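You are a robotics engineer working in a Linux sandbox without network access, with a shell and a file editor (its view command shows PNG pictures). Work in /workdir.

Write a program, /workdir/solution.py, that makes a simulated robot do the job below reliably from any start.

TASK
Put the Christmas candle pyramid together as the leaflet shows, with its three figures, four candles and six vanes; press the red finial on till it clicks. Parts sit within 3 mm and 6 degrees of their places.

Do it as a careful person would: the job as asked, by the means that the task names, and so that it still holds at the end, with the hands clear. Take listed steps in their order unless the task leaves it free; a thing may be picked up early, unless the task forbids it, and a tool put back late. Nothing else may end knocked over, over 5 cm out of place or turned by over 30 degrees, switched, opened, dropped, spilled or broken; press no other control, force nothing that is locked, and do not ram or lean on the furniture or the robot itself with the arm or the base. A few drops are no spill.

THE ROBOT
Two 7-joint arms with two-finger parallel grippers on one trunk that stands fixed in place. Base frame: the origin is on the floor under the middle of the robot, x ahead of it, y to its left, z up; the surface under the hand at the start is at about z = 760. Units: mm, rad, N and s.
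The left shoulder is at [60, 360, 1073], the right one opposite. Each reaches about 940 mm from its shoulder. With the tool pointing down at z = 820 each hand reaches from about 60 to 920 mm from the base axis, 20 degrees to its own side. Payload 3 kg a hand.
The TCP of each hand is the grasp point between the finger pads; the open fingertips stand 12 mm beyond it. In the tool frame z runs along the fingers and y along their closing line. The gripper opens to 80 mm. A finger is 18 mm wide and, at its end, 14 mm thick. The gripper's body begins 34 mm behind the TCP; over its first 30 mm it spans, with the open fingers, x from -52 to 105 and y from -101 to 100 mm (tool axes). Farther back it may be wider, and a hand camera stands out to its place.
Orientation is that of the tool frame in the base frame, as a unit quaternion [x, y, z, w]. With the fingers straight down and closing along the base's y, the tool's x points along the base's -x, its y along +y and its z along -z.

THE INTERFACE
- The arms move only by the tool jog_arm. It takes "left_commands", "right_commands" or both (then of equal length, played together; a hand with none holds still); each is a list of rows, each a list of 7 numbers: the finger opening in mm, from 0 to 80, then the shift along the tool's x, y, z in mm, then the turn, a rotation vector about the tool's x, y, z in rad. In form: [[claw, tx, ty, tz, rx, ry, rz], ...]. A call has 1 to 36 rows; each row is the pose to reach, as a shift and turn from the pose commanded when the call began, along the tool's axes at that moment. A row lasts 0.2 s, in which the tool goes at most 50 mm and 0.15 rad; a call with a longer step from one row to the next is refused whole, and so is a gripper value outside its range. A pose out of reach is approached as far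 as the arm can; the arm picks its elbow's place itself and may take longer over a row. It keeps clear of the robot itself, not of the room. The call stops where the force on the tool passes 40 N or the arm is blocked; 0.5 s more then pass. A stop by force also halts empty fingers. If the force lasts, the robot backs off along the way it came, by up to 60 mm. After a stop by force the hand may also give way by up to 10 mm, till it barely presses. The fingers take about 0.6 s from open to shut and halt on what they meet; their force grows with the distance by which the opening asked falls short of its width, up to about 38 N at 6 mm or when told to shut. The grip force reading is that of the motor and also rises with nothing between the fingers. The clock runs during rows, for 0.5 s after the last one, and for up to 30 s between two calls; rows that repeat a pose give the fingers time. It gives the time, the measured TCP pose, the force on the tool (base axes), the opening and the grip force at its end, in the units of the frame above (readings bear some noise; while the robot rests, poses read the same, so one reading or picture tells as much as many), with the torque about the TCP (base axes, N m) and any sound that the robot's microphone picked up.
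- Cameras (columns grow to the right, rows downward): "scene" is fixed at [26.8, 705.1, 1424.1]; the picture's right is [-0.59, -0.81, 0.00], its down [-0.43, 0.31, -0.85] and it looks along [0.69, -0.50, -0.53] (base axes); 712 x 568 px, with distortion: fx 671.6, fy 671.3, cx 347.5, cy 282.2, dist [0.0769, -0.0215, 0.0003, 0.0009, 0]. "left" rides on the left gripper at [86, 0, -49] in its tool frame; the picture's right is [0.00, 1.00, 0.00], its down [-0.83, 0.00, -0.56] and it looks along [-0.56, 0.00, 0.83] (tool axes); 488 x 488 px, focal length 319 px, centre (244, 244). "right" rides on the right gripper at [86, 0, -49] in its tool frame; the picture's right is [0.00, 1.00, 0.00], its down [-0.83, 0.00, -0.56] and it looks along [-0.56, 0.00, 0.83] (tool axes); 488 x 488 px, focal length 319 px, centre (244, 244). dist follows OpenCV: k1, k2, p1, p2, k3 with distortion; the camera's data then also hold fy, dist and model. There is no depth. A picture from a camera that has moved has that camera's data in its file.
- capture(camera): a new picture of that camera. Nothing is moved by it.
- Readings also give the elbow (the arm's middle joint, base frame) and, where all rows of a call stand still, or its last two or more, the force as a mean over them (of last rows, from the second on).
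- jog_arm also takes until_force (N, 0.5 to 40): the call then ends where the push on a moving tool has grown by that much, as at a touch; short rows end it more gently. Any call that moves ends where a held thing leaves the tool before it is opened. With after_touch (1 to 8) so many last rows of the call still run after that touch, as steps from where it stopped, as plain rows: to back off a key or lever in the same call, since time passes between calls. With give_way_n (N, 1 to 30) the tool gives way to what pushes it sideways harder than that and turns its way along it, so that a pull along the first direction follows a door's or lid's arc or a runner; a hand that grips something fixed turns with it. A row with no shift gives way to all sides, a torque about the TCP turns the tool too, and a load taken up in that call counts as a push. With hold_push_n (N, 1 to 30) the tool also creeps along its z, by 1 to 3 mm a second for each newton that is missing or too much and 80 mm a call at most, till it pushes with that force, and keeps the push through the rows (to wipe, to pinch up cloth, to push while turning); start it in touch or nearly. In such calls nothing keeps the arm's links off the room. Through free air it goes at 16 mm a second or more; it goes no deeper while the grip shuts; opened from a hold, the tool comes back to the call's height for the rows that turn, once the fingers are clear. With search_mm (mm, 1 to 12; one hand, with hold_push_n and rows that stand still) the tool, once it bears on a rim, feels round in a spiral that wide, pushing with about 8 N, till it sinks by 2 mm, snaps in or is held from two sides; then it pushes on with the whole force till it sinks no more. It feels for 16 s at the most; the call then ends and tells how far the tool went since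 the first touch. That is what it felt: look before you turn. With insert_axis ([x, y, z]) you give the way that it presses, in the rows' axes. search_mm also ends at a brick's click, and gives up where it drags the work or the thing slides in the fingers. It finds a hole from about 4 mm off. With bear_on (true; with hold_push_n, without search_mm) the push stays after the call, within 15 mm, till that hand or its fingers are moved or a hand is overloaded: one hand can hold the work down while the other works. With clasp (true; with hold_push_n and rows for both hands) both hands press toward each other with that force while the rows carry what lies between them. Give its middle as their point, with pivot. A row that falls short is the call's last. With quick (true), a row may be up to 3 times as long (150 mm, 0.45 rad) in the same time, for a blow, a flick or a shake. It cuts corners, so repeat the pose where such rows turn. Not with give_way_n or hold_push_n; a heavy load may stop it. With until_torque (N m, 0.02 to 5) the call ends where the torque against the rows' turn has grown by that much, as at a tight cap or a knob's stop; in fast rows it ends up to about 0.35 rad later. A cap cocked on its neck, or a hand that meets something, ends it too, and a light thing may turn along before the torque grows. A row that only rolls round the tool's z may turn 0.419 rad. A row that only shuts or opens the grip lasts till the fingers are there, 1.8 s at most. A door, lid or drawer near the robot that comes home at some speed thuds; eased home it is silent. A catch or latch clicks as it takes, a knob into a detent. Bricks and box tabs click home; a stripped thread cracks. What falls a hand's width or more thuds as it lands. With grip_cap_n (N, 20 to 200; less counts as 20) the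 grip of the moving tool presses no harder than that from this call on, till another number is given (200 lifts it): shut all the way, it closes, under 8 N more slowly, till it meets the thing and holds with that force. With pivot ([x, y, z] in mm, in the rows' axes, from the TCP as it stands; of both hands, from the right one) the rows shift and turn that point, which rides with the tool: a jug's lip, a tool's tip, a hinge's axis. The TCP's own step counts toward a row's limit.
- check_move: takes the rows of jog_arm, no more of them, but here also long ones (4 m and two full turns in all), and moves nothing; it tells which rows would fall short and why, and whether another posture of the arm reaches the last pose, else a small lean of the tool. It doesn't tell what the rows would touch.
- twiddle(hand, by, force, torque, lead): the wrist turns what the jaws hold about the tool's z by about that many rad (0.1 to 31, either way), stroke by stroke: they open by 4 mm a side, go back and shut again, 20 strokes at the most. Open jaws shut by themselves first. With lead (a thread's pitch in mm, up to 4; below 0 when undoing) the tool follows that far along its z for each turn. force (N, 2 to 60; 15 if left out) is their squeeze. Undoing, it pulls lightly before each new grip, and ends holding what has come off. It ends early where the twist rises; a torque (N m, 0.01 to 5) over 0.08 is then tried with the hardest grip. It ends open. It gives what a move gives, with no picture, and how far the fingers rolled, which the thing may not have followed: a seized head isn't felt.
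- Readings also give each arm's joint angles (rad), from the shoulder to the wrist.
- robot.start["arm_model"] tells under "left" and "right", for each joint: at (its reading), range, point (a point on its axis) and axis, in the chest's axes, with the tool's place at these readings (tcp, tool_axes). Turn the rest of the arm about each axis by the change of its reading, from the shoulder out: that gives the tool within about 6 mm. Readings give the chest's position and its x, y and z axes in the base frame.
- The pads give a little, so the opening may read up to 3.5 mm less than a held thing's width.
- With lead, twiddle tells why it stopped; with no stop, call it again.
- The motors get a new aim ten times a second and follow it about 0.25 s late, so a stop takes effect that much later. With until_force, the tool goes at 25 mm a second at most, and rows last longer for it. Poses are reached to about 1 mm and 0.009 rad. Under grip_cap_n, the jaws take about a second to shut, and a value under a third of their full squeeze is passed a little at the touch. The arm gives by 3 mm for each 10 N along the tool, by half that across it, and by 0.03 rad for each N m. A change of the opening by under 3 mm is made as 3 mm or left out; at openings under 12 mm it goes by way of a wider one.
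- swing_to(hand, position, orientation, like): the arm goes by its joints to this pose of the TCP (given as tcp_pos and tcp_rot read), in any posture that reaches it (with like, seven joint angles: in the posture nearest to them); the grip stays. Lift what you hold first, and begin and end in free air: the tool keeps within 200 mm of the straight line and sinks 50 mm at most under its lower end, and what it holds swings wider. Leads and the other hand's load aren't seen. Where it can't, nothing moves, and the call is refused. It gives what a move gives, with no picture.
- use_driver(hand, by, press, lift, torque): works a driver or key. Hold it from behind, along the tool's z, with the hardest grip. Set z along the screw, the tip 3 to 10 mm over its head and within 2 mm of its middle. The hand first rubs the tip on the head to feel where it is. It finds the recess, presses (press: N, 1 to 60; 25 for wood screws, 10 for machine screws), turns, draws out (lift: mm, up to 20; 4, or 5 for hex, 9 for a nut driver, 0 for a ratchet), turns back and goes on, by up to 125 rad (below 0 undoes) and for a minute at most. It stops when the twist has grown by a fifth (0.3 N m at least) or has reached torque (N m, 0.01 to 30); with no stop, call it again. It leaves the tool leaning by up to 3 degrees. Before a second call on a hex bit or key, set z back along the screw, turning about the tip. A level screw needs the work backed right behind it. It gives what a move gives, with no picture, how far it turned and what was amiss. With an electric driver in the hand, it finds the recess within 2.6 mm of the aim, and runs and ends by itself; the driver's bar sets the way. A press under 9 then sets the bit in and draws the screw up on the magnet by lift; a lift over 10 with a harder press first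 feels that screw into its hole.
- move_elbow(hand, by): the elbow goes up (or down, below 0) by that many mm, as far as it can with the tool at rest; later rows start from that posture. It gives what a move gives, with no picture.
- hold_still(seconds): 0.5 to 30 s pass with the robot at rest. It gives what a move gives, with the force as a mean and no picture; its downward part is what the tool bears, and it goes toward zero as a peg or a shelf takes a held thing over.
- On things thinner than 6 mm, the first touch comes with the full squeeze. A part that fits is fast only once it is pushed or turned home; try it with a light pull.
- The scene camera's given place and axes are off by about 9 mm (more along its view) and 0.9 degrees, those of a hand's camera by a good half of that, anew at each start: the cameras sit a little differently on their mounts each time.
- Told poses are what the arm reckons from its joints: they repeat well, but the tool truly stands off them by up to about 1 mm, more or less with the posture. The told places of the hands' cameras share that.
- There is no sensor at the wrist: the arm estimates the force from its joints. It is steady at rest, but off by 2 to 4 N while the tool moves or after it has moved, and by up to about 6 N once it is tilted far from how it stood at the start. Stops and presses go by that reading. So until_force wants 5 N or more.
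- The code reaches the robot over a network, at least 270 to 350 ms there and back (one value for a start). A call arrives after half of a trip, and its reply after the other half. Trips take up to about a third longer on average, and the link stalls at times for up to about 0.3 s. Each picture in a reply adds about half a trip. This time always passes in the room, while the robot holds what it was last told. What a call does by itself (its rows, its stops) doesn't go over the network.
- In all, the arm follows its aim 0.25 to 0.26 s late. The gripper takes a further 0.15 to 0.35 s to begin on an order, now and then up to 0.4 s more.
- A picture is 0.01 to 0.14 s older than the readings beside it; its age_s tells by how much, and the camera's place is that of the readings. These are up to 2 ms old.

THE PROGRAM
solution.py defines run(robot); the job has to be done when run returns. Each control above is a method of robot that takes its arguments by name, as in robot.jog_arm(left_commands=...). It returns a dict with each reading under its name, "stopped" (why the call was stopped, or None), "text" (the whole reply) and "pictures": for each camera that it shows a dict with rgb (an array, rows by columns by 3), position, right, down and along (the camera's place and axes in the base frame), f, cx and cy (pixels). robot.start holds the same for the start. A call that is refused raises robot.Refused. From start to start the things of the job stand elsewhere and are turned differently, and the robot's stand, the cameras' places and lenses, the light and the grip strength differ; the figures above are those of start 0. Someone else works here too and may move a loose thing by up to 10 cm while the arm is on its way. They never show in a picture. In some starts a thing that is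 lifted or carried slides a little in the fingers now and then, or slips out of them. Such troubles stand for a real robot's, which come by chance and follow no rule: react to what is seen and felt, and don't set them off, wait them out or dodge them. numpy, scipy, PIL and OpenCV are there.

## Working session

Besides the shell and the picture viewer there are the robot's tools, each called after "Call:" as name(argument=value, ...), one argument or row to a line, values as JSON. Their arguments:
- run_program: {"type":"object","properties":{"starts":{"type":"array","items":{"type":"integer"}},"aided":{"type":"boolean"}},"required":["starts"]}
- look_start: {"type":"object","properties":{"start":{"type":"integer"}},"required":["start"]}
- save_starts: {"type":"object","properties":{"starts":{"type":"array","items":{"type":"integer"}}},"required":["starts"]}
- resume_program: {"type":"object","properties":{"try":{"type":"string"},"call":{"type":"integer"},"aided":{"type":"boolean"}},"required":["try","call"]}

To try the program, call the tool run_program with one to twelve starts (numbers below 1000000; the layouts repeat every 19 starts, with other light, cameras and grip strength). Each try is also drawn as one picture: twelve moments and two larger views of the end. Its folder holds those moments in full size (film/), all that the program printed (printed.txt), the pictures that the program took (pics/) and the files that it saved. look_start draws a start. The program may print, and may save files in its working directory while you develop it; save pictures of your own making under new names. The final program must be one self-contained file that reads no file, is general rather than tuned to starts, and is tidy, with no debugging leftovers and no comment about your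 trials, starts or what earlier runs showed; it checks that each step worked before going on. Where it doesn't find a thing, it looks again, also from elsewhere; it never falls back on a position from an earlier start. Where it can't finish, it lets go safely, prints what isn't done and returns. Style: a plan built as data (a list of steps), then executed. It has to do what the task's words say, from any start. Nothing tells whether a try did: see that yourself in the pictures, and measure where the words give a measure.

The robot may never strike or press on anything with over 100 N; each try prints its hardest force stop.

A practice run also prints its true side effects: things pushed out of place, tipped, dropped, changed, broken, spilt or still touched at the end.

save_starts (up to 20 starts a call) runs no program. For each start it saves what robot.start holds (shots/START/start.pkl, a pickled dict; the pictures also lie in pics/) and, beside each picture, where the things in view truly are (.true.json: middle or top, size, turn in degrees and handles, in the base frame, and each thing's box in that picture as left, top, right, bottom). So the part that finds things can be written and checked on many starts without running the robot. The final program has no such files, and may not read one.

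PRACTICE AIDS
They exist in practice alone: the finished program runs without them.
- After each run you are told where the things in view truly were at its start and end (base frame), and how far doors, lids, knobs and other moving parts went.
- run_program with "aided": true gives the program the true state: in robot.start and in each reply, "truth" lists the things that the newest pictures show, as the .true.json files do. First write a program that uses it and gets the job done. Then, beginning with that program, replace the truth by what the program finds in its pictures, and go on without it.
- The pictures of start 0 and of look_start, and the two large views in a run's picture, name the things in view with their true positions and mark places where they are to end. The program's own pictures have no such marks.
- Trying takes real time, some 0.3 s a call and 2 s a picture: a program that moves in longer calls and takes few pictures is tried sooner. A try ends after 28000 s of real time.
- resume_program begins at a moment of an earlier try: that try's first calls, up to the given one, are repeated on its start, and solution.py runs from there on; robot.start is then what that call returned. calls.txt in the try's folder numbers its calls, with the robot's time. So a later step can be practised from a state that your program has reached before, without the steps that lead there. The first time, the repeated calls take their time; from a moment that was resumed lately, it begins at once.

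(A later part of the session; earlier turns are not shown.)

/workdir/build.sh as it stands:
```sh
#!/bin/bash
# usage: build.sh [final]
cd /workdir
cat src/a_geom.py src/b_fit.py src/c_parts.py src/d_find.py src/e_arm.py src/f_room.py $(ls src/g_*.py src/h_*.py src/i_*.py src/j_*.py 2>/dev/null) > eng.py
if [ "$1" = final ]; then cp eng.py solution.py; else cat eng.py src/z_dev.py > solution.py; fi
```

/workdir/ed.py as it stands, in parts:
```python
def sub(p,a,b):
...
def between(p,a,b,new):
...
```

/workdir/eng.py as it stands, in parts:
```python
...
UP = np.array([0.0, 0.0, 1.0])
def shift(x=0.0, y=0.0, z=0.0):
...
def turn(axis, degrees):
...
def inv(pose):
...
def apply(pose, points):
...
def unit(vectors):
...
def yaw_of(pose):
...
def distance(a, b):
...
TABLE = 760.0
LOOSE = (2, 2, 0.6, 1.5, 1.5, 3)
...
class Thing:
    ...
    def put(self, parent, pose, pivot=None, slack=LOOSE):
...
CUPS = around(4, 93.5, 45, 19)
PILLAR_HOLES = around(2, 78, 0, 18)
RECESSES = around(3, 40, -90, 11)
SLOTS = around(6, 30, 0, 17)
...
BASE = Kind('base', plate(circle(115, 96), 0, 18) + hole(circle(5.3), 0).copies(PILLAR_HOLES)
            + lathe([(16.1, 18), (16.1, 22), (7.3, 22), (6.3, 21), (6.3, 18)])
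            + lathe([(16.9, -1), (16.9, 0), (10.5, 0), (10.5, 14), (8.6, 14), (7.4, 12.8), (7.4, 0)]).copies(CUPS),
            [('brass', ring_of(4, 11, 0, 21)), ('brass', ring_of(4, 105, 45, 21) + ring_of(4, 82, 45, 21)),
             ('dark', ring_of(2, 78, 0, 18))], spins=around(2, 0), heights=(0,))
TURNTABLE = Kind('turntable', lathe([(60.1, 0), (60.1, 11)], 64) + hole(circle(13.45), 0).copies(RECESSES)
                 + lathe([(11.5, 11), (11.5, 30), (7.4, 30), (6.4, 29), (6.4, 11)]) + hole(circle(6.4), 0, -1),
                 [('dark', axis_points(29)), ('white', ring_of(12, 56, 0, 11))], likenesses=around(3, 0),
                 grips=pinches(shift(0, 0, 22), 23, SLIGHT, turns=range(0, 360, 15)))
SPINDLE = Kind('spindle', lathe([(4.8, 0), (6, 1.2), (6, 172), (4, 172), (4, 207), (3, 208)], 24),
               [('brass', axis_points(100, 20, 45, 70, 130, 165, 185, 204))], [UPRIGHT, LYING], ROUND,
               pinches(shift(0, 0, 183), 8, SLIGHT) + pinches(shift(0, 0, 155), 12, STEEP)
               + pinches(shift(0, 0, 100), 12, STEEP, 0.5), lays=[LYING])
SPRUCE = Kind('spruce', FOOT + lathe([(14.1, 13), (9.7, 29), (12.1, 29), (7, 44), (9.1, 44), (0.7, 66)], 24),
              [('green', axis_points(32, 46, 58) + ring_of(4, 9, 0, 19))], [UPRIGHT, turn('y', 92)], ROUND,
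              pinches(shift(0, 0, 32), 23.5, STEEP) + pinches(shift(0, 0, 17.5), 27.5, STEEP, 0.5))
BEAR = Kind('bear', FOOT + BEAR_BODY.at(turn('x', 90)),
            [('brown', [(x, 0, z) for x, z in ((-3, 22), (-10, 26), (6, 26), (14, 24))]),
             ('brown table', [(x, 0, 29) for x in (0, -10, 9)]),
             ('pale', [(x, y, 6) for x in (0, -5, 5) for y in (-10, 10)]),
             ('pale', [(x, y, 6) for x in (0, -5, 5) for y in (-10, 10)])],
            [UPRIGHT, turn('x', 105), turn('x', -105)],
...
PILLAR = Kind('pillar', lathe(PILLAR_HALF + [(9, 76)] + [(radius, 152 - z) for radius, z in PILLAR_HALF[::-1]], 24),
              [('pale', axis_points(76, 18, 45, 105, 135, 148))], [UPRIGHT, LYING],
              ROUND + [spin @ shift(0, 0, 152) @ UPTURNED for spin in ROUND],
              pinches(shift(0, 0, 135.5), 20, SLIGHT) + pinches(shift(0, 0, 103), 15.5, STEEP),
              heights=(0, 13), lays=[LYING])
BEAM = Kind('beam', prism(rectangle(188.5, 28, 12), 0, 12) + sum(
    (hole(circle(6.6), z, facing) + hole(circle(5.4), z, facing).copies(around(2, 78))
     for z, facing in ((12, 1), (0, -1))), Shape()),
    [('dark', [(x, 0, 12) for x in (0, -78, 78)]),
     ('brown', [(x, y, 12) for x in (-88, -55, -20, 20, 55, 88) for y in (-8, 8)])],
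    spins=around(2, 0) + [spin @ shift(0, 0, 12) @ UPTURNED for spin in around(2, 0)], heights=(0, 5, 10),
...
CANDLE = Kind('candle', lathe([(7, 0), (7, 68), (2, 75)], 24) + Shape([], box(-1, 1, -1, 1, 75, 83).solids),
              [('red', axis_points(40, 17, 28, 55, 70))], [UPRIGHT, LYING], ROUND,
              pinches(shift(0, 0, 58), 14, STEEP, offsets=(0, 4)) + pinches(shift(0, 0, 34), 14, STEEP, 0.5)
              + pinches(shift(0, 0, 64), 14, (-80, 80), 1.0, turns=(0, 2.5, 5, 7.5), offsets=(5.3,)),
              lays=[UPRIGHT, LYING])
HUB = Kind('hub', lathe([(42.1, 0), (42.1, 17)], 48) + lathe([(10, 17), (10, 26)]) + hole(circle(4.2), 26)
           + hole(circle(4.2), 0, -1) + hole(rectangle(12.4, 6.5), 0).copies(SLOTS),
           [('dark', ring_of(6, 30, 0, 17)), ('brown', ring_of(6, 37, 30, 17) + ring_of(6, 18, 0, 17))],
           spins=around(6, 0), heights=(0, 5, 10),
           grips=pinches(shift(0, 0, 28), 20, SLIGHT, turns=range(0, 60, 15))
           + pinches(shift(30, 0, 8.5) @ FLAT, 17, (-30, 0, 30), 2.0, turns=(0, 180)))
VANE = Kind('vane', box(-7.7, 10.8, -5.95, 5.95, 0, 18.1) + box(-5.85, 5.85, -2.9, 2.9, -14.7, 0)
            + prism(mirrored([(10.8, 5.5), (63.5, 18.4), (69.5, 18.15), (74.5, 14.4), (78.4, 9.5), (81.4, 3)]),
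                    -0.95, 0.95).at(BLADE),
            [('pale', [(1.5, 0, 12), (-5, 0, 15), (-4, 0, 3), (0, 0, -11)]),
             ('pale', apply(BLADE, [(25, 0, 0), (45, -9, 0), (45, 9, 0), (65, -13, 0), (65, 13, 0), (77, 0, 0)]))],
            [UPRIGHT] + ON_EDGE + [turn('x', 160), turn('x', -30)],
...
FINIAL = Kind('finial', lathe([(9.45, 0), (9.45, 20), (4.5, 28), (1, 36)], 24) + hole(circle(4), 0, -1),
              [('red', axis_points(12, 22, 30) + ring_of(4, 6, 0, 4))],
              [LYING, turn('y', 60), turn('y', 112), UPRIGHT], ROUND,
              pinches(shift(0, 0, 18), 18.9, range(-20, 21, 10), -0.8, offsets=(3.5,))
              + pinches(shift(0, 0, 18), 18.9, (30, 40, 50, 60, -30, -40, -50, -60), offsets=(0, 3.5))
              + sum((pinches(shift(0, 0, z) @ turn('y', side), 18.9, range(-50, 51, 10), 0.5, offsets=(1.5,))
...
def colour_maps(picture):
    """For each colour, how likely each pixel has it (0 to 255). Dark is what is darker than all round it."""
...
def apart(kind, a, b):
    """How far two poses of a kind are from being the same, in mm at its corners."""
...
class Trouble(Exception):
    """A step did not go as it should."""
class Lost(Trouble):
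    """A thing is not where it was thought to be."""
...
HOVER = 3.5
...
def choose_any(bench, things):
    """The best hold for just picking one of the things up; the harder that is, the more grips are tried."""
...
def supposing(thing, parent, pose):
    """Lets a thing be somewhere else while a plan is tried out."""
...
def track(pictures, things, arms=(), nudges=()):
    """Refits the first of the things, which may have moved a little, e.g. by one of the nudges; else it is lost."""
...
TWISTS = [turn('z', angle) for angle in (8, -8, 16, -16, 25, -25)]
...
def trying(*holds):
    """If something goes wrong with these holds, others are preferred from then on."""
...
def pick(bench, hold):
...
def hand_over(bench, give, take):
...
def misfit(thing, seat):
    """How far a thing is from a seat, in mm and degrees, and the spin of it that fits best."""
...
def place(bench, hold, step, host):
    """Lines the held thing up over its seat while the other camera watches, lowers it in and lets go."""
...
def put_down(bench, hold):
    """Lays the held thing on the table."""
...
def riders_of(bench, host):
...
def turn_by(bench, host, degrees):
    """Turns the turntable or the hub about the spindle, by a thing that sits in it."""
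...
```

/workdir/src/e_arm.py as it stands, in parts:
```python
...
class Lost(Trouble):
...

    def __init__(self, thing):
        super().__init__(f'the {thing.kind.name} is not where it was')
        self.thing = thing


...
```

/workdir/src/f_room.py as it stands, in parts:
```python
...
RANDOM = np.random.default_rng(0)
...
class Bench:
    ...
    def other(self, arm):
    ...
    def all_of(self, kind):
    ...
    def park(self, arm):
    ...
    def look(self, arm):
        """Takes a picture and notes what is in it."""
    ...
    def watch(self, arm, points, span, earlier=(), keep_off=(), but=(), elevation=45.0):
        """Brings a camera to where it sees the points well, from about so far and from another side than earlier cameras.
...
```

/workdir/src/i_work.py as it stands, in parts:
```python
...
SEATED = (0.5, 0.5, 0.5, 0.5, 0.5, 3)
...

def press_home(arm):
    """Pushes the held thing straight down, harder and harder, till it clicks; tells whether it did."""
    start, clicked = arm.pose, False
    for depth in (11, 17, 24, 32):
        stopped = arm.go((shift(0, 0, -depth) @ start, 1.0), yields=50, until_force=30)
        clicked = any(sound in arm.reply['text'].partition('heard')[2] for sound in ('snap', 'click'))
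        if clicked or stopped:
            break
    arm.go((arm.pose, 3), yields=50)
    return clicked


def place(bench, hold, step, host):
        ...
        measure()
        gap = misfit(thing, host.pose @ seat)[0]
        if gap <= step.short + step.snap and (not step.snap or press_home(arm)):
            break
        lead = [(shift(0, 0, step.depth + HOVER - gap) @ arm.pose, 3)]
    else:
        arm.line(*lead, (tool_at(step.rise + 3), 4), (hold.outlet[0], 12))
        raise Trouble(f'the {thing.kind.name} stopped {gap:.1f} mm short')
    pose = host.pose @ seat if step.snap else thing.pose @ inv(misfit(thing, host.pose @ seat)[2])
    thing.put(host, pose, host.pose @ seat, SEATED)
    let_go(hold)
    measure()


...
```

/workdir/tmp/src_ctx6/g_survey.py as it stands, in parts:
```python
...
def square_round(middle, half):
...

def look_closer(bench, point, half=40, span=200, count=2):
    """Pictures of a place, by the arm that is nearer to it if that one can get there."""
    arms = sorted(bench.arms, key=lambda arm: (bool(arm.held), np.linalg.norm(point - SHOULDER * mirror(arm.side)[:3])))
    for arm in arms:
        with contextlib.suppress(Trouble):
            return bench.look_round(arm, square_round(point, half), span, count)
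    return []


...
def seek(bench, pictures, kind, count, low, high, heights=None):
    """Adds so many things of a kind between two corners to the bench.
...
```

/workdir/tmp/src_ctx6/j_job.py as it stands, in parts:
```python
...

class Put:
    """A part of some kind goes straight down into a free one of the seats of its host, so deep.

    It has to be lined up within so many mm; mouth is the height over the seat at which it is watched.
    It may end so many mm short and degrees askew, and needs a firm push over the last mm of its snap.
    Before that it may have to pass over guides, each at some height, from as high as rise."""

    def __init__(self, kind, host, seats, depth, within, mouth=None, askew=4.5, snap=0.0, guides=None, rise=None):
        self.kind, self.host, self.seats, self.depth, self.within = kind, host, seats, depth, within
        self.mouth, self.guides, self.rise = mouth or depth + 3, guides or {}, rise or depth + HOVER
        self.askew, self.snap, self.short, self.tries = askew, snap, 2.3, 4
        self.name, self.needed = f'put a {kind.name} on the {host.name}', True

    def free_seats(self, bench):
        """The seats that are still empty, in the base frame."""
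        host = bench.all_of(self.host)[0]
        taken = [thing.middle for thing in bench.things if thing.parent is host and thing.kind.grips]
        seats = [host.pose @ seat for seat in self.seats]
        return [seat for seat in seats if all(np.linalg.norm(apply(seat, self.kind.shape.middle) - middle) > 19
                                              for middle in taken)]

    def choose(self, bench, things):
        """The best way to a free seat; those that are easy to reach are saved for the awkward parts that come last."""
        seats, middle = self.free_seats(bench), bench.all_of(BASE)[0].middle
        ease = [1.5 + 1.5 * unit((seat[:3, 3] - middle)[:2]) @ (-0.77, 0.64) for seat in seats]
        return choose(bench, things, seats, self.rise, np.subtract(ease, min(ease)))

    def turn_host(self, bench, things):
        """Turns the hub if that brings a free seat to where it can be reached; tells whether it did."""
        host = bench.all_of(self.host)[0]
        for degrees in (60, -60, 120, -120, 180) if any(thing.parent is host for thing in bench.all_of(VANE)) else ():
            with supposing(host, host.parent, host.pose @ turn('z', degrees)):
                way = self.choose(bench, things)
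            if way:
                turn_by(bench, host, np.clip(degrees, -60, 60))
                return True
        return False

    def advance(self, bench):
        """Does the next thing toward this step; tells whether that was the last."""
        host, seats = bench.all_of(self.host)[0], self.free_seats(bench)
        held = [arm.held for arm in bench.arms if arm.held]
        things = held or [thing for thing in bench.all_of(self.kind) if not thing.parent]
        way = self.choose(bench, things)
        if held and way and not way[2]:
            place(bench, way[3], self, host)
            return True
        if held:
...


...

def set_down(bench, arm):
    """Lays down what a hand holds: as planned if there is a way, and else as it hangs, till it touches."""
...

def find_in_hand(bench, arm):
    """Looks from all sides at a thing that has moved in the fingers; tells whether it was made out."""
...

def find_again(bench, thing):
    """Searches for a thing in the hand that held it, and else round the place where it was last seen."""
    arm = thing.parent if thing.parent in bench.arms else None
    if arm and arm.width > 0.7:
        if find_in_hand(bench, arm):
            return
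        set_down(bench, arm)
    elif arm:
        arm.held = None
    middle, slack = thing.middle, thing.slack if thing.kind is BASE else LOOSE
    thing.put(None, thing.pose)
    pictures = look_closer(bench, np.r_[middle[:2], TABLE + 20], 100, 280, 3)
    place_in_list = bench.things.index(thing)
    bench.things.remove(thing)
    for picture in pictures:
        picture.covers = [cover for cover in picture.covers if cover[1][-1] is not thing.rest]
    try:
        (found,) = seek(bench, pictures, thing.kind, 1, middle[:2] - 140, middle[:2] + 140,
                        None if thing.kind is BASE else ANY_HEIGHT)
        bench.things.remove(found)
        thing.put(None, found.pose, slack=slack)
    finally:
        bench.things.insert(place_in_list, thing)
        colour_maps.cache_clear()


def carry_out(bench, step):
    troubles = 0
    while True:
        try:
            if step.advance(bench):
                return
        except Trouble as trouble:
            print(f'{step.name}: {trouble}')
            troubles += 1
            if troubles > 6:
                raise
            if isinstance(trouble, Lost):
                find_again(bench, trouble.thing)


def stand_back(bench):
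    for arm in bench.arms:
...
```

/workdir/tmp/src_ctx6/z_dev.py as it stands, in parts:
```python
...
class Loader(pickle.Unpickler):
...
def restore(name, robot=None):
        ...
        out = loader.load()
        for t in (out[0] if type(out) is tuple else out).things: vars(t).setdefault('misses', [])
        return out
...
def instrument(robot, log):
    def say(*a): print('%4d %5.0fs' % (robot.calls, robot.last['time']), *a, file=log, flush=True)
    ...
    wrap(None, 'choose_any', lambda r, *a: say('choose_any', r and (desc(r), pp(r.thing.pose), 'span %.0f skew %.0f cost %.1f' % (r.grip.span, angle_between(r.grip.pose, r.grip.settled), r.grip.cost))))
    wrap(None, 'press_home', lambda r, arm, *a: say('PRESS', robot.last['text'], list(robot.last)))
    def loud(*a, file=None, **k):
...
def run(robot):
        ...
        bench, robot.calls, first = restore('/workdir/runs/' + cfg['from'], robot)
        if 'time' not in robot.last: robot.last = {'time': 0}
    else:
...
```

```bash
cd /workdir && cat > tmp/k.py <<'E'
import sys; sys.path.insert(0,'.')
from ed import *
sub('f_room.py',"x > 380","x > 300")
between('j_job.py',"class Put:","def set_down",'''class Put:
    """Parts of some kind go straight down into the seats of their host, so deep.

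    A part has to be lined up within so many mm; mouth is the height over the seat at which it is watched.
    It may end so many mm short and degrees askew, and needs a firm push over the last mm of its snap.
    Before that it may have to pass over guides, each at some height, from as high as rise."""

    def __init__(self, kind, host, seats, depth, within, mouth=None, askew=4.5, snap=0.0, guides=None, rise=None):
        self.kind, self.host, self.seats, self.depth, self.within = kind, host, seats, depth, within
        self.mouth, self.guides, self.rise = mouth or depth + 3, guides or {}, rise or depth + HOVER
        self.askew, self.snap, self.short, self.tries = askew, snap, 2.3, 3
        self.name, self.needed, self.patience = f'put a {kind.name} on the {host.name}', True, 6 + 2 * len(seats)

    def occupants(self, bench):
        """Each seat in the base frame, and the part that is in it or None."""
        host = bench.all_of(self.host)[0]
        return [(seat, next((thing for thing in riders_of(bench, host) if thing.kind is self.kind and
                             np.linalg.norm(apply(seat, thing.shape.middle) - thing.middle) < 19), None))
                for seat in host.pose @ np.array(self.seats)]

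    def free_seats(self, bench):
        return [seat for seat, thing in self.occupants(bench) if not thing]

    def check(self, bench):
        """A part that seems to sit badly is looked at again; if it does, it counts as loose."""
        for seat, thing in self.occupants(bench):
            if thing and not self.fits(thing, seat):
                track(look_closer(bench, thing.middle, 30, 170, but=[thing]), [thing])
                if not self.fits(thing, seat):
                    thing.put(None, thing.pose)
                    raise Trouble('the {} sits {:.1f} mm and {:.0f} degrees off'.format(thing.kind.name, *misfit(thing, seat)))

    def fits(self, thing, seat):
        gap, angle, _ = misfit(thing, seat)
        return gap <= self.short and angle <= self.askew or bool(self.snap)

    def choose(self, bench, things):
        """The best way to a free seat; those that are easy to reach are saved for the awkward parts that come last."""
        seats, middle = self.free_seats(bench), bench.all_of(BASE)[0].middle
        ease = [1.5 + 1.5 * unit((seat[:3, 3] - middle)[:2]) @ (-0.77, 0.64) for seat in seats]
        return choose(bench, things, seats, self.rise, np.subtract(ease, min(ease)))

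    def turn_host(self, bench, things):
        """Turns the hub if that brings a free seat to where it can be reached; tells whether it did."""
        host = bench.all_of(self.host)[0]
        for degrees in (60, -60, 120, -120, 180) if self.host is HUB and riders_of(bench, host) else ():
            with supposing(host, host.parent, host.pose @ turn('z', degrees)):
                way = self.choose(bench, things)
            if way:
                turn_by(bench, host, np.clip(degrees, -60, 60))
                return True
        return False

    def fetch(self, bench):
        things = [thing for thing in bench.all_of(self.kind) if not thing.parent]
        way = self.choose(bench, things)
        if way or not self.turn_host(bench, things):
            hold = way[1] if way else choose_any(bench, things)
            if not hold:
                raise Lost(RANDOM.choice(things))
            with trying(hold):
                pick(bench, hold)

    def deliver(self, bench, thing):
        """Puts the held part in, or else passes it on or lays it down for a better grip."""
        way, seats = self.choose(bench, [thing]), self.free_seats(bench)
        if way and not way[2]:
            with trying(way[3]):
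                return place(bench, way[3], self, bench.all_of(self.host)[0])
        for detour in (choose_relay, choose_detour) if self.kind is VANE else (choose_detour, choose_relay):
            way = way or detour(bench, thing, seats, self.rise)
        if way:
            with trying(*way[2] or way[3:]):
                hand_over(bench, *way[2]) if way[2] else put_down(bench, way[3])
        elif not self.turn_host(bench, [thing]):
            set_down(bench, thing.parent)
            raise Trouble(f'there is no way to {self.name}')

    def advance(self, bench):
        """Does the next thing toward this step; tells whether it is done."""
        self.check(bench)
        if not self.free_seats(bench):
            return True
        held = [arm.held for arm in bench.arms if arm.held]
        self.deliver(bench, held[0]) if held else self.fetch(bench)
        return False


class Turn:
    """The turntable or the hub is turned to stand as the leaflet shows it."""

    def __init__(self, kind):
        self.kind, self.name, self.needed, self.patience = kind, f'turn the {kind.name} as drawn', False, 2

    def advance(self, bench):
        host, base = bench.all_of(self.kind)[0], bench.all_of(BASE)[0]
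        degrees = min((yaw_of(inv(host.pose @ spin) @ base.pose) for spin in self.kind.spins), key=abs)
        if abs(degrees) > 2.5:
            turn_by(bench, host, np.clip(degrees, -60, 60))
        return abs(degrees) <= 2.5


class LookOver:
    """The whole pyramid is looked at from both sides, so that the later steps can put right what has shifted."""

    name, needed, patience = 'look the pyramid over', False, 3

    def advance(self, bench):
        pictures = []
        for arm in bench.arms:
            bench.park(bench.other(arm))
            for height, elevation in ((50, 20), (190, 45)):
                points = square_round(bench.all_of(BASE)[0].middle + height * UP, 60)
                bench.watch(arm, points, 280, [picture.pose for picture in pictures], but=bench.things, elevation=elevation)
                pictures.append(bench.look(arm))
        for host in bench.all_of(TURNTABLE) + bench.all_of(HUB):
            with contextlib.suppress(Lost):
                track(pictures, [host] + riders_of(bench, host), nudges=TWISTS)
        for thing in bench.things:
            if thing.parent and thing.kind in (SPRUCE, BEAR, CANDLE, VANE):
                track(pictures, [thing])
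        return True


FIGURE_SEATS = [recess @ shift(0, 0, -6) @ turn('z', 90) for recess in RECESSES]
PUT_SPRUCES = [Put(SPRUCE, TURNTABLE, [seat], depth=6, within=0.3) for seat in FIGURE_SEATS[1:]]
PUT_BEAR = Put(BEAR, TURNTABLE, FIGURE_SEATS[:1], depth=6, within=0.3, askew=5)
PUT_CANDLES = [Put(CANDLE, BASE, [CUPS[k] @ shift(0, 0, 0.8)], depth=13.2, within=0.6) for k in (0, 3, 2, 1)]
PUT_VANES = Put(VANE, HUB, SLOTS, depth=14.7, within=0.5, mouth=3, askew=7.5)
PLAN = [
    Put(TURNTABLE, BASE, [shift(0, 0, 22) @ turn('z', 120)], depth=0, within=0.5),
    Put(SPINDLE, BASE, [shift(0, 0, 6)], depth=46, within=0.9),
    *PUT_SPRUCES,
    Turn(TURNTABLE),
    PUT_BEAR,
    *[Put(PILLAR, BASE, [seat @ shift(0, 0, -11)], depth=11, within=0.6) for seat in PILLAR_HOLES],
    Put(BEAM, BASE, [shift(0, 0, 148)], depth=11, within=0.3, guides={SPINDLE: 30}, rise=70),
    *PUT_CANDLES,
    Put(HUB, SPINDLE, [shift(0, 0, 172.4)], depth=35.6, within=0.45),
    PUT_VANES,
    Put(FINIAL, SPINDLE, [shift(0, 0, 199)], depth=9, within=0.35, snap=2),
    LookOver(),
    *PUT_SPRUCES, PUT_BEAR, *PUT_CANDLES, PUT_VANES,
    Turn(HUB),
    Turn(TURNTABLE),
]
ANY_HEIGHT = (0, 10, 18, 25, 33)


''')
between('j_job.py',"def find_again(bench","def stand_back",'''def find_again(bench, thing):
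    """Searches for a thing in the hand that held it, else where it was last seen, and else all round that place."""
    arm = thing.parent if thing.parent in bench.arms else None
    if arm and arm.width > 0.7:
        if find_in_hand(bench, arm):
            return
        set_down(bench, arm)
    elif arm:
        arm.held = None
    else:
        before = thing.pose
        with contextlib.suppress(Lost):
            track(look_closer(bench, thing.middle, thing.shape.radius, max(170, 2 * thing.shape.radius), but=[thing]), [thing])
            thing.plainness *= 0.85 if apart(thing.kind, before, thing.pose) < 4 else 1
            return
    middle, slack = thing.middle, thing.slack if thing.kind is BASE else LOOSE
    thing.put(None, thing.pose)
    place_in_list = bench.things.index(thing)
    pictures = look_closer(bench, np.r_[middle[:2], TABLE + 20], 100, 280, 3)
    bench.things.remove(thing)
    for picture in pictures:
        picture.covers = [cover for cover in picture.covers if cover[1][-1] is not thing.rest]
    try:
        (found,) = seek(bench, pictures, thing.kind, 1, middle[:2] - 140, middle[:2] + 140,
                        None if thing.kind is BASE else ANY_HEIGHT)
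        bench.things.remove(found)
        thing.put(None, found.pose, slack=slack)
    finally:
        bench.things.insert(place_in_list, thing)
        colour_maps.cache_clear()


def carry_out(bench, step):
    troubles = 0
    for _ in range(12 * step.patience):
        try:
            if step.advance(bench):
                return
        except Trouble as trouble:
            print(f'{step.name}: {trouble}')
            troubles += 1
            if troubles > step.patience:
                break
            if isinstance(trouble, Lost):
                find_again(bench, trouble.thing)
    raise Trouble(f'it could not {step.name}')


''')
sub('g_survey.py',"def look_closer(bench, point, half=40, span=200, count=2):","def look_closer(bench, point, half=40, span=200, count=2, but=()):")
sub('g_survey.py',"square_round(point, half), span, count)","square_round(point, half), span, count, but)")
E
python tmp/k.py && ./build.sh && python -c "import solution" && sed -n '/^def set_down/,$p' src/j_job.py
```

```text
def set_down(bench, arm):
    """Lays down what a hand holds: as planned if there is a way, and else as it hangs, till it touches."""
    thing = arm.held
    for way in itertools.islice(ways_down(bench, thing), 4):
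        if not way[2]:
            with contextlib.suppress(Trouble):
                return put_down(bench, way[3])
    if arm.held:
        tools = np.array([shift(*spot[:2, 3], TABLE + 130) @ turn('z', yaw) @ DOWN
                          for spot in free_spots(bench, thing, thing.kind.lays[0])[:24] for yaw in (0, 90, -90)])
        joints, costs = postures(arm.side, tools)
        best = np.argmin(costs + np.arange(len(costs)) / 20)
        bench.travel(arm, tools[best], joints[best])
        arm.go((shift(0, 0, -125) @ tools[best], 4), until_force=6)
        arm.held = None
        thing.put(None, thing.pose)
        arm.go((tools[best], 10), opening=min(80.0, arm.width + 25))


def find_in_hand(bench, arm):
    """Looks from all sides at a thing that has moved in the fingers; tells whether it was made out."""
    bench.clear_off(arm)
    swings = [turn('y', angle) @ slide for angle in (0, 50, -50, 90, -90) for slide in SLIDES[:2] + SLIDES[4:6]]
    with contextlib.suppress(Trouble):
        pictures = bench.look_round(bench.other(arm), square_round(arm.pose[:3, 3], 25), 170, 2, [arm.held], 20)
        track(pictures + [bench.look(arm)], [arm.held], bench.arms, SLIDES + swings)
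        return True
    return False


def find_again(bench, thing):
    """Searches for a thing in the hand that held it, else where it was last seen, and else all round that place."""
    arm = thing.parent if thing.parent in bench.arms else None
    if arm and arm.width > 0.7:
        if find_in_hand(bench, arm):
            return
        set_down(bench, arm)
    elif arm:
        arm.held = None
    else:
        before = thing.pose
        with contextlib.suppress(Lost):
            track(look_closer(bench, thing.middle, thing.shape.radius, max(170, 2 * thing.shape.radius), but=[thing]), [thing])
            thing.plainness *= 0.85 if apart(thing.kind, before, thing.pose) < 4 else 1
            return
    middle, slack = thing.middle, thing.slack if thing.kind is BASE else LOOSE
    thing.put(None, thing.pose)
    place_in_list = bench.things.index(thing)
    pictures = look_closer(bench, np.r_[middle[:2], TABLE + 20], 100, 280, 3)
    bench.things.remove(thing)
    for picture in pictures:
        picture.covers = [cover for cover in picture.covers if cover[1][-1] is not thing.rest]
    try:
        (found,) = seek(bench, pictures, thing.kind, 1, middle[:2] - 140, middle[:2] + 140,
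                        None if thing.kind is BASE else ANY_HEIGHT)
        bench.things.remove(found)
        thing.put(None, found.pose, slack=slack)
    finally:
        bench.things.insert(place_in_list, thing)
        colour_maps.cache_clear()


def carry_out(bench, step):
    troubles = 0
    for _ in range(12 * step.patience):
        try:
            if step.advance(bench):
                return
        except Trouble as trouble:
            print(f'{step.name}: {trouble}')
            troubles += 1
            if troubles > step.patience:
                break
            if isinstance(trouble, Lost):
                find_again(bench, trouble.thing)
    raise Trouble(f'it could not {step.name}')


def stand_back(bench):
    for arm in bench.arms:
        with contextlib.suppress(Trouble):
            if arm.held:
                set_down(bench, arm)
        with contextlib.suppress(Trouble):
            bench.park(arm)


def run(robot):
    bench, undone = Bench(robot), list(PLAN)
    try:
        survey(bench)
        for step in PLAN:
            with contextlib.suppress(*[] if step.needed else [Trouble]):
                carry_out(bench, step)
                undone.remove(step)
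    except Trouble as trouble:
        print(f'Giving up: {trouble}')
    stand_back(bench)
    print('Not done: ' + '; '.join(step.name for step in undone) if undone else 'The pyramid is put together.')
```

```bash
cd /workdir && cat > tmp/k.py <<'E'
import sys; sys.path.insert(0,'.')
from ed import *
between('j_job.py',"def carry_out","def stand_back",'''def carry_out(bench, step):
    """Works at a step till it is done; what is lost on the way is searched for."""
    troubles, lost = 0, None
    for _ in range(12 * step.patience):
        try:
            if lost:
                find_again(bench, lost)
            lost = None
            if step.advance(bench):
                return
        except Trouble as trouble:
            print(f'{step.name}: {trouble}')
            troubles += 4 if lost else 1
            lost = trouble.thing if isinstance(trouble, Lost) else lost
            if troubles > step.patience:
                break
    raise Trouble(f'it could not {step.name}')


''')
between('j_job.py',"    def check(self, bench):","    def choose(self",'''    def loose(self, bench):
        return [thing for thing in bench.all_of(self.kind) if not thing.parent]

    def fits(self, thing, seat):
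        gap, angle, _ = misfit(thing, seat)
        return gap <= self.short and angle <= self.askew

    def check(self, bench):
        """A part that seems to sit badly is looked at again; it counts as loose while it does."""
        for seat, thing in [] if self.snap else self.occupants(bench):
            if thing and not self.fits(thing, seat):
                track(look_closer(bench, thing.middle, 30, 170, but=[thing]), [thing])
                if not self.fits(thing, seat):
                    thing.put(None, thing.pose)
                    raise Trouble('the {} sits {:.1f} mm and {:.0f} degrees off'.format(thing.kind.name, *misfit(thing, seat)))
            for other in [] if thing else self.loose(bench):
                if self.fits(other, seat):
                    seat_in(other, bench.all_of(self.host)[0], seat)

''')
sub('j_job.py','''        things = [thing for thing in bench.all_of(self.kind) if not thing.parent]
        way = self.choose(bench, things)
        if way or''','''        """Picks up a part; one that sits badly in a seat comes first."""
        things, seats = self.loose(bench), self.free_seats(bench)
        things = [thing for thing in things if any(distance(thing.pose, seat) < 20 for seat in seats)] or things
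        way = self.choose(bench, things)
        if way or''')
sub('j_job.py',"raise Lost(RANDOM.choice(things))","raise Lost(RANDOM.choice(things), 'cannot be picked up as it seems to lie')")
sub('e_arm.py','''    def __init__(self, thing):
        super().__init__(f'the {thing.kind.name} is not where it was')''','''    def __init__(self, thing, how='is not where it was'):
        super().__init__(f'the {thing.kind.name} {how}')''')
sub('j_job.py','''                track(pictures, [thing])
        return True
''','''                try:
                    track(pictures, [thing])
                except Lost:
                    find_again(bench, thing)
        return True
''')
sub('j_job.py',"        for thing in bench.things:\n            if thing.parent and","        for thing in list(bench.things):\n            if thing.parent and")
sub('j_job.py',"'look the pyramid over', False, 3","'look the pyramid over', False, 1")
sub('i_work.py','''    pose = host.pose @ seat if step.snap else thing.pose @ inv(misfit(thing, host.pose @ seat)[2])
    thing.put(host, pose, host.pose @ seat, SEATED)
''','''    seat_in(thing, host, host.pose @ seat, bool(step.snap))
''')
sub('i_work.py','''def press_home(arm):''','''def seat_in(thing, host, seat, exactly=False):
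    """From now on the thing rides on its host."""
    thing.put(host, seat if exactly else thing.pose @ inv(misfit(thing, seat)[2]), seat, SEATED)


def press_home(arm):''')
sub('z_dev.py',"vars(t).setdefault('misses', [])","vars(t).setdefault('plainness', 0.47); t.misses = [m for m in vars(t).get('misses', []) if hasattr(m, 'tool')]")
sub('z_dev.py',"say('PRESS', robot.last['text'], list(robot.last))","say('PRESS', r)")
sub('z_dev.py',"        if 'time' not in robot.last","        first = cfg.get('first', first)\n        if 'time' not in robot.last")
E
python tmp/k.py && ./build.sh && python -c "import solution" && cat runs/024_start60/calls.txt | sed -n '1,3p;715,726p' | cut -c1-150; ls runs/023_start60/ck2* runs/023_start60/ckx.pkl; grep "CHECKPOINT 2" runs/023_start60/log.txt; python - <<'E'
from devlib import *
b,c,k=restore('runs/023_start60/ckx.pkl'); print(c,k,[a.held and a.held.kind.name for a in b.arms])
E
```

```text
1 0.2 s capture
2 2.9 s swing_to
3 3.3 s capture
715 1333.5 s swing_to
716 1334.6 s swing_to
717 1335.7 s swing_to
718 1336.9 s swing_to
719 1338.5 s swing_to
720 1340.0 s swing_to
721 1342.1 s swing_to
722 1344.3 s swing_to
723 1347.5 s swing_to
724 1350.6 s swing_to
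725 1354.8 s swing_to
726 1359.1 s swing_to
runs/023_start60/ck20.pkl
runs/023_start60/ck21.pkl
runs/023_start60/ckx.pkl
 121   264s CHECKPOINT 2 call 121 real 564
 695  1294s CHECKPOINT 20 call 695 real 1838
 705  1313s CHECKPOINT 21 call 705 real 1858
714 21 [None, 'finial']
```

```bash
cd /workdir && sed -n '710,716p' runs/023_start60/calls.txt; echo '{"from":"023_start60/ckx.pkl","first":15}' > dev.json
```

```text
710 1326.0 s capture
711 1328.1 s jog_arm
712 1329.5 s jog_arm
713 1331.5 s jog_arm
714 1331.9 s capture
```

Call:
resume_program(
  try="023_start60",
  call=714,
)

```text
start 60: the program ran to its end; ended at 1332 s after 0 calls; force stops 0; side effects: pyr finial is still touched; picture: runs/025_start60/film.png
truly, at the start (base frame, mm): pyramid base middle [770.0, 20.0, 776.0], turned -90.0 degrees; pyramid turntable middle [700.0, 250.0, 785.0], turned -90.0 degrees; pyramid spindle middle [848.0, 413.0, 874.0], turned -90.0 degrees; little bear middle [593.0, 301.0, 776.0], turned -50.0 degrees; little spruce middle [738.0, 354.0, 803.0], turned -51.0 degrees; little spruce middle [805.0, 305.0, 803.0], turned -84.0 degrees; turned pillar middle [848.0, 457.0, 849.0], turned -90.0 degrees; turned pillar middle [848.0, 369.0, 849.0], turned -90.0 degrees; cross beam middle [647.0, -375.0, 776.0], turned 93.0 degrees; pyramid candle middle [848.0, 325.0, 807.0], turned -90.0 degrees; pyramid candle middle [848.0, 281.0, 807.0], turned -90.0 degrees; pyramid candle middle [848.0, 237.0, 807.0], turned -90.0 degrees; pyramid candle middle [848.0, 193.0, 807.0], turned -90.0 degrees; rotor hub middle [675.0, -175.0, 783.0], turned -90.0 degrees; rotor vane middle [587.0, -231.0, 772.0], turned -109.0 degrees; rotor vane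 middle [809.0, -209.0, 789.0], turned 0.0 degrees
truly, at the end (base frame, mm): pyramid base middle [770.0, 20.0, 776.0], turned -90.0 degrees; pyramid turntable middle [770.0, 20.0, 797.0], turned -89.0 degrees; pyramid spindle middle [770.0, 20.0, 870.0], turned -123.0 degrees; little bear middle [730.0, 18.0, 802.0], turned -89.0 degrees; little spruce middle [790.0, -14.0, 819.0], turned -174.0 degrees; little spruce middle [789.0, 54.0, 819.0], turned 174.0 degrees; turned pillar middle [770.0, 98.0, 843.0], turned -115.0 degrees; turned pillar middle [770.0, -58.0, 843.0], turned -138.0 degrees; cross beam middle [770.0, 20.0, 914.0], turned 90.0 degrees; pyramid candle middle [836.0, -46.0, 817.0], turned -148.0 degrees; pyramid candle middle [704.0, -46.0, 817.0], turned -83.0 degrees; pyramid candle middle [704.0, 86.0, 817.0], turned -98.0 degrees; pyramid candle middle [836.0, 86.0, 817.0], turned -115.0 degrees; rotor hub middle [770.0, 20.0, 951.0], turned -89.0 degrees; rotor vane middle [829.0, -12.0, 957.0], turned -29.0 degrees; rotor vane middle [711.0, 52.0, 957.0], turned 151.0 degrees
FAILED at step 15 tribute 'swing_to'

During handling of the above exception, another exception occurred:

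Traceback (most recent call last):
  File "solution.py", line 2528, in run
    if k not in cfg.get('skip', []): carry_out(bench, PLAN[k])
                                     ~~~~~~~~~^^^^^^^^^^^^^^^^
  File "solution.py", line 2321, in carry_out
    if step.advance(bench):
       ~~~~~~~~~~~~^^^^^^^
  File "solution.py", line 2183, in advance
    self.deliver(bench, held[0]) if held else self.fetch(bench)
    ~~~~~~~~~~~~^^^^^^^^^^^^^^^^
  File "solution.py", line 2167, in deliver
    return place(bench, way[3], self, bench.all_of(self.host)[0])
  File "solution.py", line 2025, in place
    bench.travel(arm, *hold.outlet)
    ~~~~~~~~~~~~^^^^^^^^^^^^^^^^^^^
  File "solution.py", line 1195, in travel
    arm.swing(via, links(arm.side, via)[0])
    ~~~~~~~~~^^^^^^^^^^^^^^^^^^^^^^^^^^^^^^
  File "solution.py", line 977, in swing
    if self.swing_once(joints, pose):
       ~~~~~~~~~~~~~~~^^^^^^^^^^^^^^
  File "solution.py", line 963, in swing_once
    reply = self.call('swing_to', hand=self.side, position=tool[:3, 3].tolist(), like=joints.tolist(),
  File "solution.py", line 2454, in g
    try: r = f(*a, **k)
             ~^^^^^^^^^
  File "solution.py", line 923, in call
    except self.robot.Refused as refusal:
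           ^^^^^^^^^^^^^^^^^^
AttributeError: 'NoneType' object has no attribute 'Refused'

calls 714 sim 1331.9 real 1 cpu 1 MB 131
```

```bash
cd /workdir && sed -i "s/        first = cfg.get('first', first)/        first = cfg.get('first', first)\n        for a in bench.arms: a.robot = robot/" src/z_dev.py && ./build.sh
```

```text
(no output)
```

Call:
resume_program(
  try="023_start60",
  call=714,
)

```text
start 60: the program ran to its end; ended at 1411 s after 45 calls; force stops 0; side effects: none; picture: runs/026_start60/film.png
truly, at the start (base frame, mm): pyramid base middle [770.0, 20.0, 776.0], turned -90.0 degrees; pyramid turntable middle [700.0, 250.0, 785.0], turned -90.0 degrees; pyramid spindle middle [848.0, 413.0, 874.0], turned -90.0 degrees; little bear middle [593.0, 301.0, 776.0], turned -50.0 degrees; little spruce middle [738.0, 354.0, 803.0], turned -51.0 degrees; little spruce middle [805.0, 305.0, 803.0], turned -84.0 degrees; turned pillar middle [848.0, 457.0, 849.0], turned -90.0 degrees; turned pillar middle [848.0, 369.0, 849.0], turned -90.0 degrees; cross beam middle [647.0, -375.0, 776.0], turned 93.0 degrees; pyramid candle middle [848.0, 325.0, 807.0], turned -90.0 degrees; pyramid candle middle [848.0, 281.0, 807.0], turned -90.0 degrees; pyramid candle middle [848.0, 237.0, 807.0], turned -90.0 degrees; pyramid candle middle [848.0, 193.0, 807.0], turned -90.0 degrees; rotor hub middle [675.0, -175.0, 783.0], turned -90.0 degrees; rotor vane middle [587.0, -231.0, 772.0], turned -109.0 degrees; rotor vane middle [809.0, -209.0, 789.0], turned 0.0 degrees
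truly, at the end (base frame, mm): pyramid base middle [770.0, 20.0, 776.0], turned -90.0 degrees; pyramid turntable middle [770.0, 20.0, 797.0], turned -89.0 degrees; pyramid spindle middle [770.0, 20.0, 870.0], turned -123.0 degrees; little bear middle [730.0, 18.0, 802.0], turned -89.0 degrees; little spruce middle [791.0, -14.0, 819.0], turned -174.0 degrees; little spruce middle [790.0, 54.0, 819.0], turned 174.0 degrees; turned pillar middle [770.0, 98.0, 843.0], turned -116.0 degrees; turned pillar middle [770.0, -58.0, 843.0], turned -138.0 degrees; cross beam middle [770.0, 20.0, 914.0], turned 90.0 degrees; pyramid candle middle [836.0, -46.0, 817.0], turned -148.0 degrees; pyramid candle middle [704.0, -46.0, 817.0], turned -83.0 degrees; pyramid candle middle [704.0, 86.0, 817.0], turned -98.0 degrees; pyramid candle middle [836.0, 86.0, 817.0], turned -115.0 degrees; rotor hub middle [770.0, 20.0, 951.0], turned -90.0 degrees; rotor vane middle [828.0, -14.0, 957.0], turned -31.0 degrees; rotor vane middle [712.0, 54.0, 957.0], turned 149.0 degrees
ALL STEPS DONE
calls 759 sim 1411.2 real 118 cpu 13 MB 159
```

```bash
cd /workdir && cut -c1-200 runs/026_start60/log.txt | head -90
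```

```text
 714  1332s choose finial cost 9.1 [ 743.16 -437.32  827.84] yaw 91.8 tilt 89.2 inhand  -> r[w19 o35 at [-7  0 23] lean 49 az 251]
 715  1332s   REFUSED swing_to was refused: it found no way there; nothing moved
 716  1336s     r swing_to   tcp [ 807.8 -239.   980.7] F [ 1.3  0.1 -2.7] w 17.8 
 717  1338s     r swing_to   tcp [ 808.5 -201.9 1005.9] F [ 0.   0.3 -1.6] w 17.4 
 718  1341s     r swing_to   tcp [ 768.    13.6 1035.5] F [ 1.9  0.6 -0.5] w 17.4 
 719  1344s     l swing_to   tcp [ 664.1  123.4 1052.8] F [-1.1  1.4 -2.5] w 17.4 
 720  1345s     l swing_to   tcp [ 761.3   88.4 1019.5] F [-3.3  0.2  0.1] w 17.4 
 722  1345s   track finial  0.78 n2 in hand [-0.84  0.    1.5  -1.21 -1.26  0.54] on host [  0.11  -0.34 247.92   0.4    0.73 157.24]
 723  1350s     r jog_arm 10 {'until_force': 10} tcp [767.8  15.2 998.7] F [ 0.6  1.  -0.4] w 17.4 
 725  1350s   track finial  0.73 n2 in hand [-1.25 -0.15  1.66 -0.16 -0.38 -0.38] on host [ -0.61   0.31 211.07  -1.41  -2.11 157.22]
 726  1352s     r jog_arm 4 {'until_force': 10} tcp [768.1  13.8 999.4] F [ 0.2  0.7 -0.5] w 17.4 
 728  1352s   track finial  0.74 n2 in hand [-1.57 -0.24  1.63  0.1   0.34 -0.58] on host [  0.19   0.3  212.08  -1.29  -0.46 157.6 ]
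 729  1356s     r jog_arm 4 {'until_force': 10} tcp [767.6  13.9 999.3] F [1.1 2.6 0.7] w 17.4 
 731  1356s   track finial  0.76 n2 in hand [-0.76 -0.23  1.54  0.02 -0.63 -1.07] on host [ -0.16  -0.45 211.4    0.86  -0.53 158.06]
 732  1359s     r jog_arm 4 {'until_force': 10} tcp [768.1  14.2 999.4] F [ 1.7  1.5 -0.4] w 17.4 
 734  1359s   track finial  0.77 n2 in hand [-1.58 -0.19  1.74 -0.89  0.23 -0.58] on host [ -0.55  -0.27 211.84  -0.44   1.65 157.88]
 735  1362s     r jog_arm 4 {'until_force': 10} tcp [768.2  13.8 998.9] F [ 1.9 -0.2  0.2] w 17.4 
 737  1362s   track finial  0.69 n12 in hand [-0.79  0.01  1.63  0.48 -0.78  0.27] on host [  0.11   0.31 210.79   1.18  -0.53 155.81]
 738  1367s     r jog_arm 9 {'until_force': 7} tcp [768.5  13.7 988. ] F [3.2 0.2 4.3] w 17.4 
 740  1367s   track finial  0.71 n2 in hand [-1.04 -0.05  1.62  1.05 -0.57  0.02] on host [  0.01  -0.06 199.96  -0.38  -1.37 156.92]
 741  1371s     r jog_arm 10 {'until_force': 30} tcp [769.2  13.  986.7] F [ 2.6  1.4 15.4] w 17.4  heard: snap
 742  1373s     r jog_arm 4  tcp [769.1  12.3 986.7] F [ 3.5  2.2 -0.5] w 17.4 
 742  1373s PRESS True
 743  1376s     r jog_arm 8  tcp [ 755.5  -28.8 1024.4] F [ 3.3  1.2 -2.5] w 34.4 
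 745  1376s   track finial  0.68 n12 [769.05  20.04 964.98] yaw -84.5 tilt 1.4 on host [ -0.21  -0.91 200.23  -0.55   1.13  -0.14]
 745  1376s CHECKPOINT 16 call 745 real 82
 746  1382s     r swing_to   tcp [ 499.9 -440.4 1079.6] F [ 0.7  0.8 -2.6] w 34.4 
 747  1384s     l swing_to   tcp [ 740.8  123.1 1043.7] F [-1.2  0.9 -0.1] w 17.4 
 748  1386s     l swing_to   tcp [716.2 165.  932.6] F [-2.6 -0.6 -0.8] w 17.4 
 750  1389s     l swing_to   tcp [ 748.4  144.7 1087.2] F [-2.  -0.5  0.3] w 17.4 
 751  1390s     l swing_to   tcp [ 766.4  122.1 1124.2] F [-2.   1.4 -1.6] w 17.4 
 753  1395s     l swing_to   tcp [ 500.5  440.  1079.7] F [-0.8 -0.8  1.5] w 17.4 
 754  1398s     r swing_to   tcp [ 670.7 -117.5  923.2] F [ 2.2  1.5 -1.4] w 34.4 
 756  1401s     r swing_to   tcp [ 677.8  -62.9 1092.4] F [ 1.5  1.2 -2.8] w 34.4 
 757  1402s     r swing_to   tcp [ 667.2  -35.9 1122.6] F [ 1.1 -0.3 -0.8] w 34.4 
 758  1402s   track turntable  0.78 n2 [770.05  19.44 782.81] yaw -89.5 tilt 0.5 on host [  -3.98   39.91   -4.21    0.55    0.61 -114.93]
 758  1402s   track hub  0.72 n3 [769.4   20.23 938.39] yaw -91.2 tilt 0.4 on host [-29.11  -0.38 -18.71  -1.5   -2.91  59.59]
 758  1402s   track vane  0.72 n2 [743.3    5.22 955.37] yaw -150.8 tilt 3.4
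 758  1402s   track vane  0.77 n2 [769.23  -9.71 955.16] yaw -91.6 tilt 2.6
 758  1402s   track vane  0.7 n3 [796.02  33.99 955.08] yaw 30.8 tilt 2.4
 758  1402s   track vane  0.76 n2 [769.97  49.72 954.99] yaw 90.1 tilt 2.9
 758  1402s   track vane  0.69 n3 [795.73   5.57 955.41] yaw -30.9 tilt 3.2
 758  1402s   track vane  0.68 n3 [742.53  35.74 955.33] yaw 148.8 tilt 3.7
 758  1402s   track candle  0.66 n3 [836.61  85.25 780.6 ] yaw 47.2 tilt 0.5
 758  1402s   track candle  0.62 n3 [835.15 -46.63 780.61] yaw -44.7 tilt 0.2
 758  1402s   track candle  0.68 n3 [702.77 -45.63 779.53] yaw -131.5 tilt 0.8
 758  1402s   track candle  0.65 n3 [703.52  86.15 779.91] yaw 135.9 tilt 0.4
 758  1402s   track spruce  0.68 n3 [790.53 -14.42 787.45] yaw 23.8 tilt 0.3
 758  1402s   track spruce  0.72 n2 [789.8   53.83 787.39] yaw 146.0 tilt 0.4
 758  1402s   track bear  0.74 n2 [729.52  19.43 786.88] yaw -89.5 tilt 2.8
 758  1402s CHECKPOINT 17 call 758 real 112
 758  1402s CHECKPOINT 18 call 758 real 112
 758  1402s CHECKPOINT 19 call 758 real 112
 758  1402s CHECKPOINT 20 call 758 real 112
 758  1402s CHECKPOINT 21 call 758 real 112
 758  1402s CHECKPOINT 22 call 758 real 112
 758  1402s CHECKPOINT 23 call 758 real 112
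 758  1402s CHECKPOINT 24 call 758 real 112
 758  1402s CHECKPOINT 25 call 758 real 112
 758  1402s CHECKPOINT 26 call 758 real 112
 758  1402s CHECKPOINT 27 call 758 real 112
 759  1411s     r swing_to   tcp [ 499.9 -440.5 1079.8] F [ 0.4  1.3 -1.2] w 34.4 
 759  1411s PRINT ALL STEPS DONE
 759  1411s PRINT calls 759 sim 1411.2 real 118 cpu 13 MB 159
```

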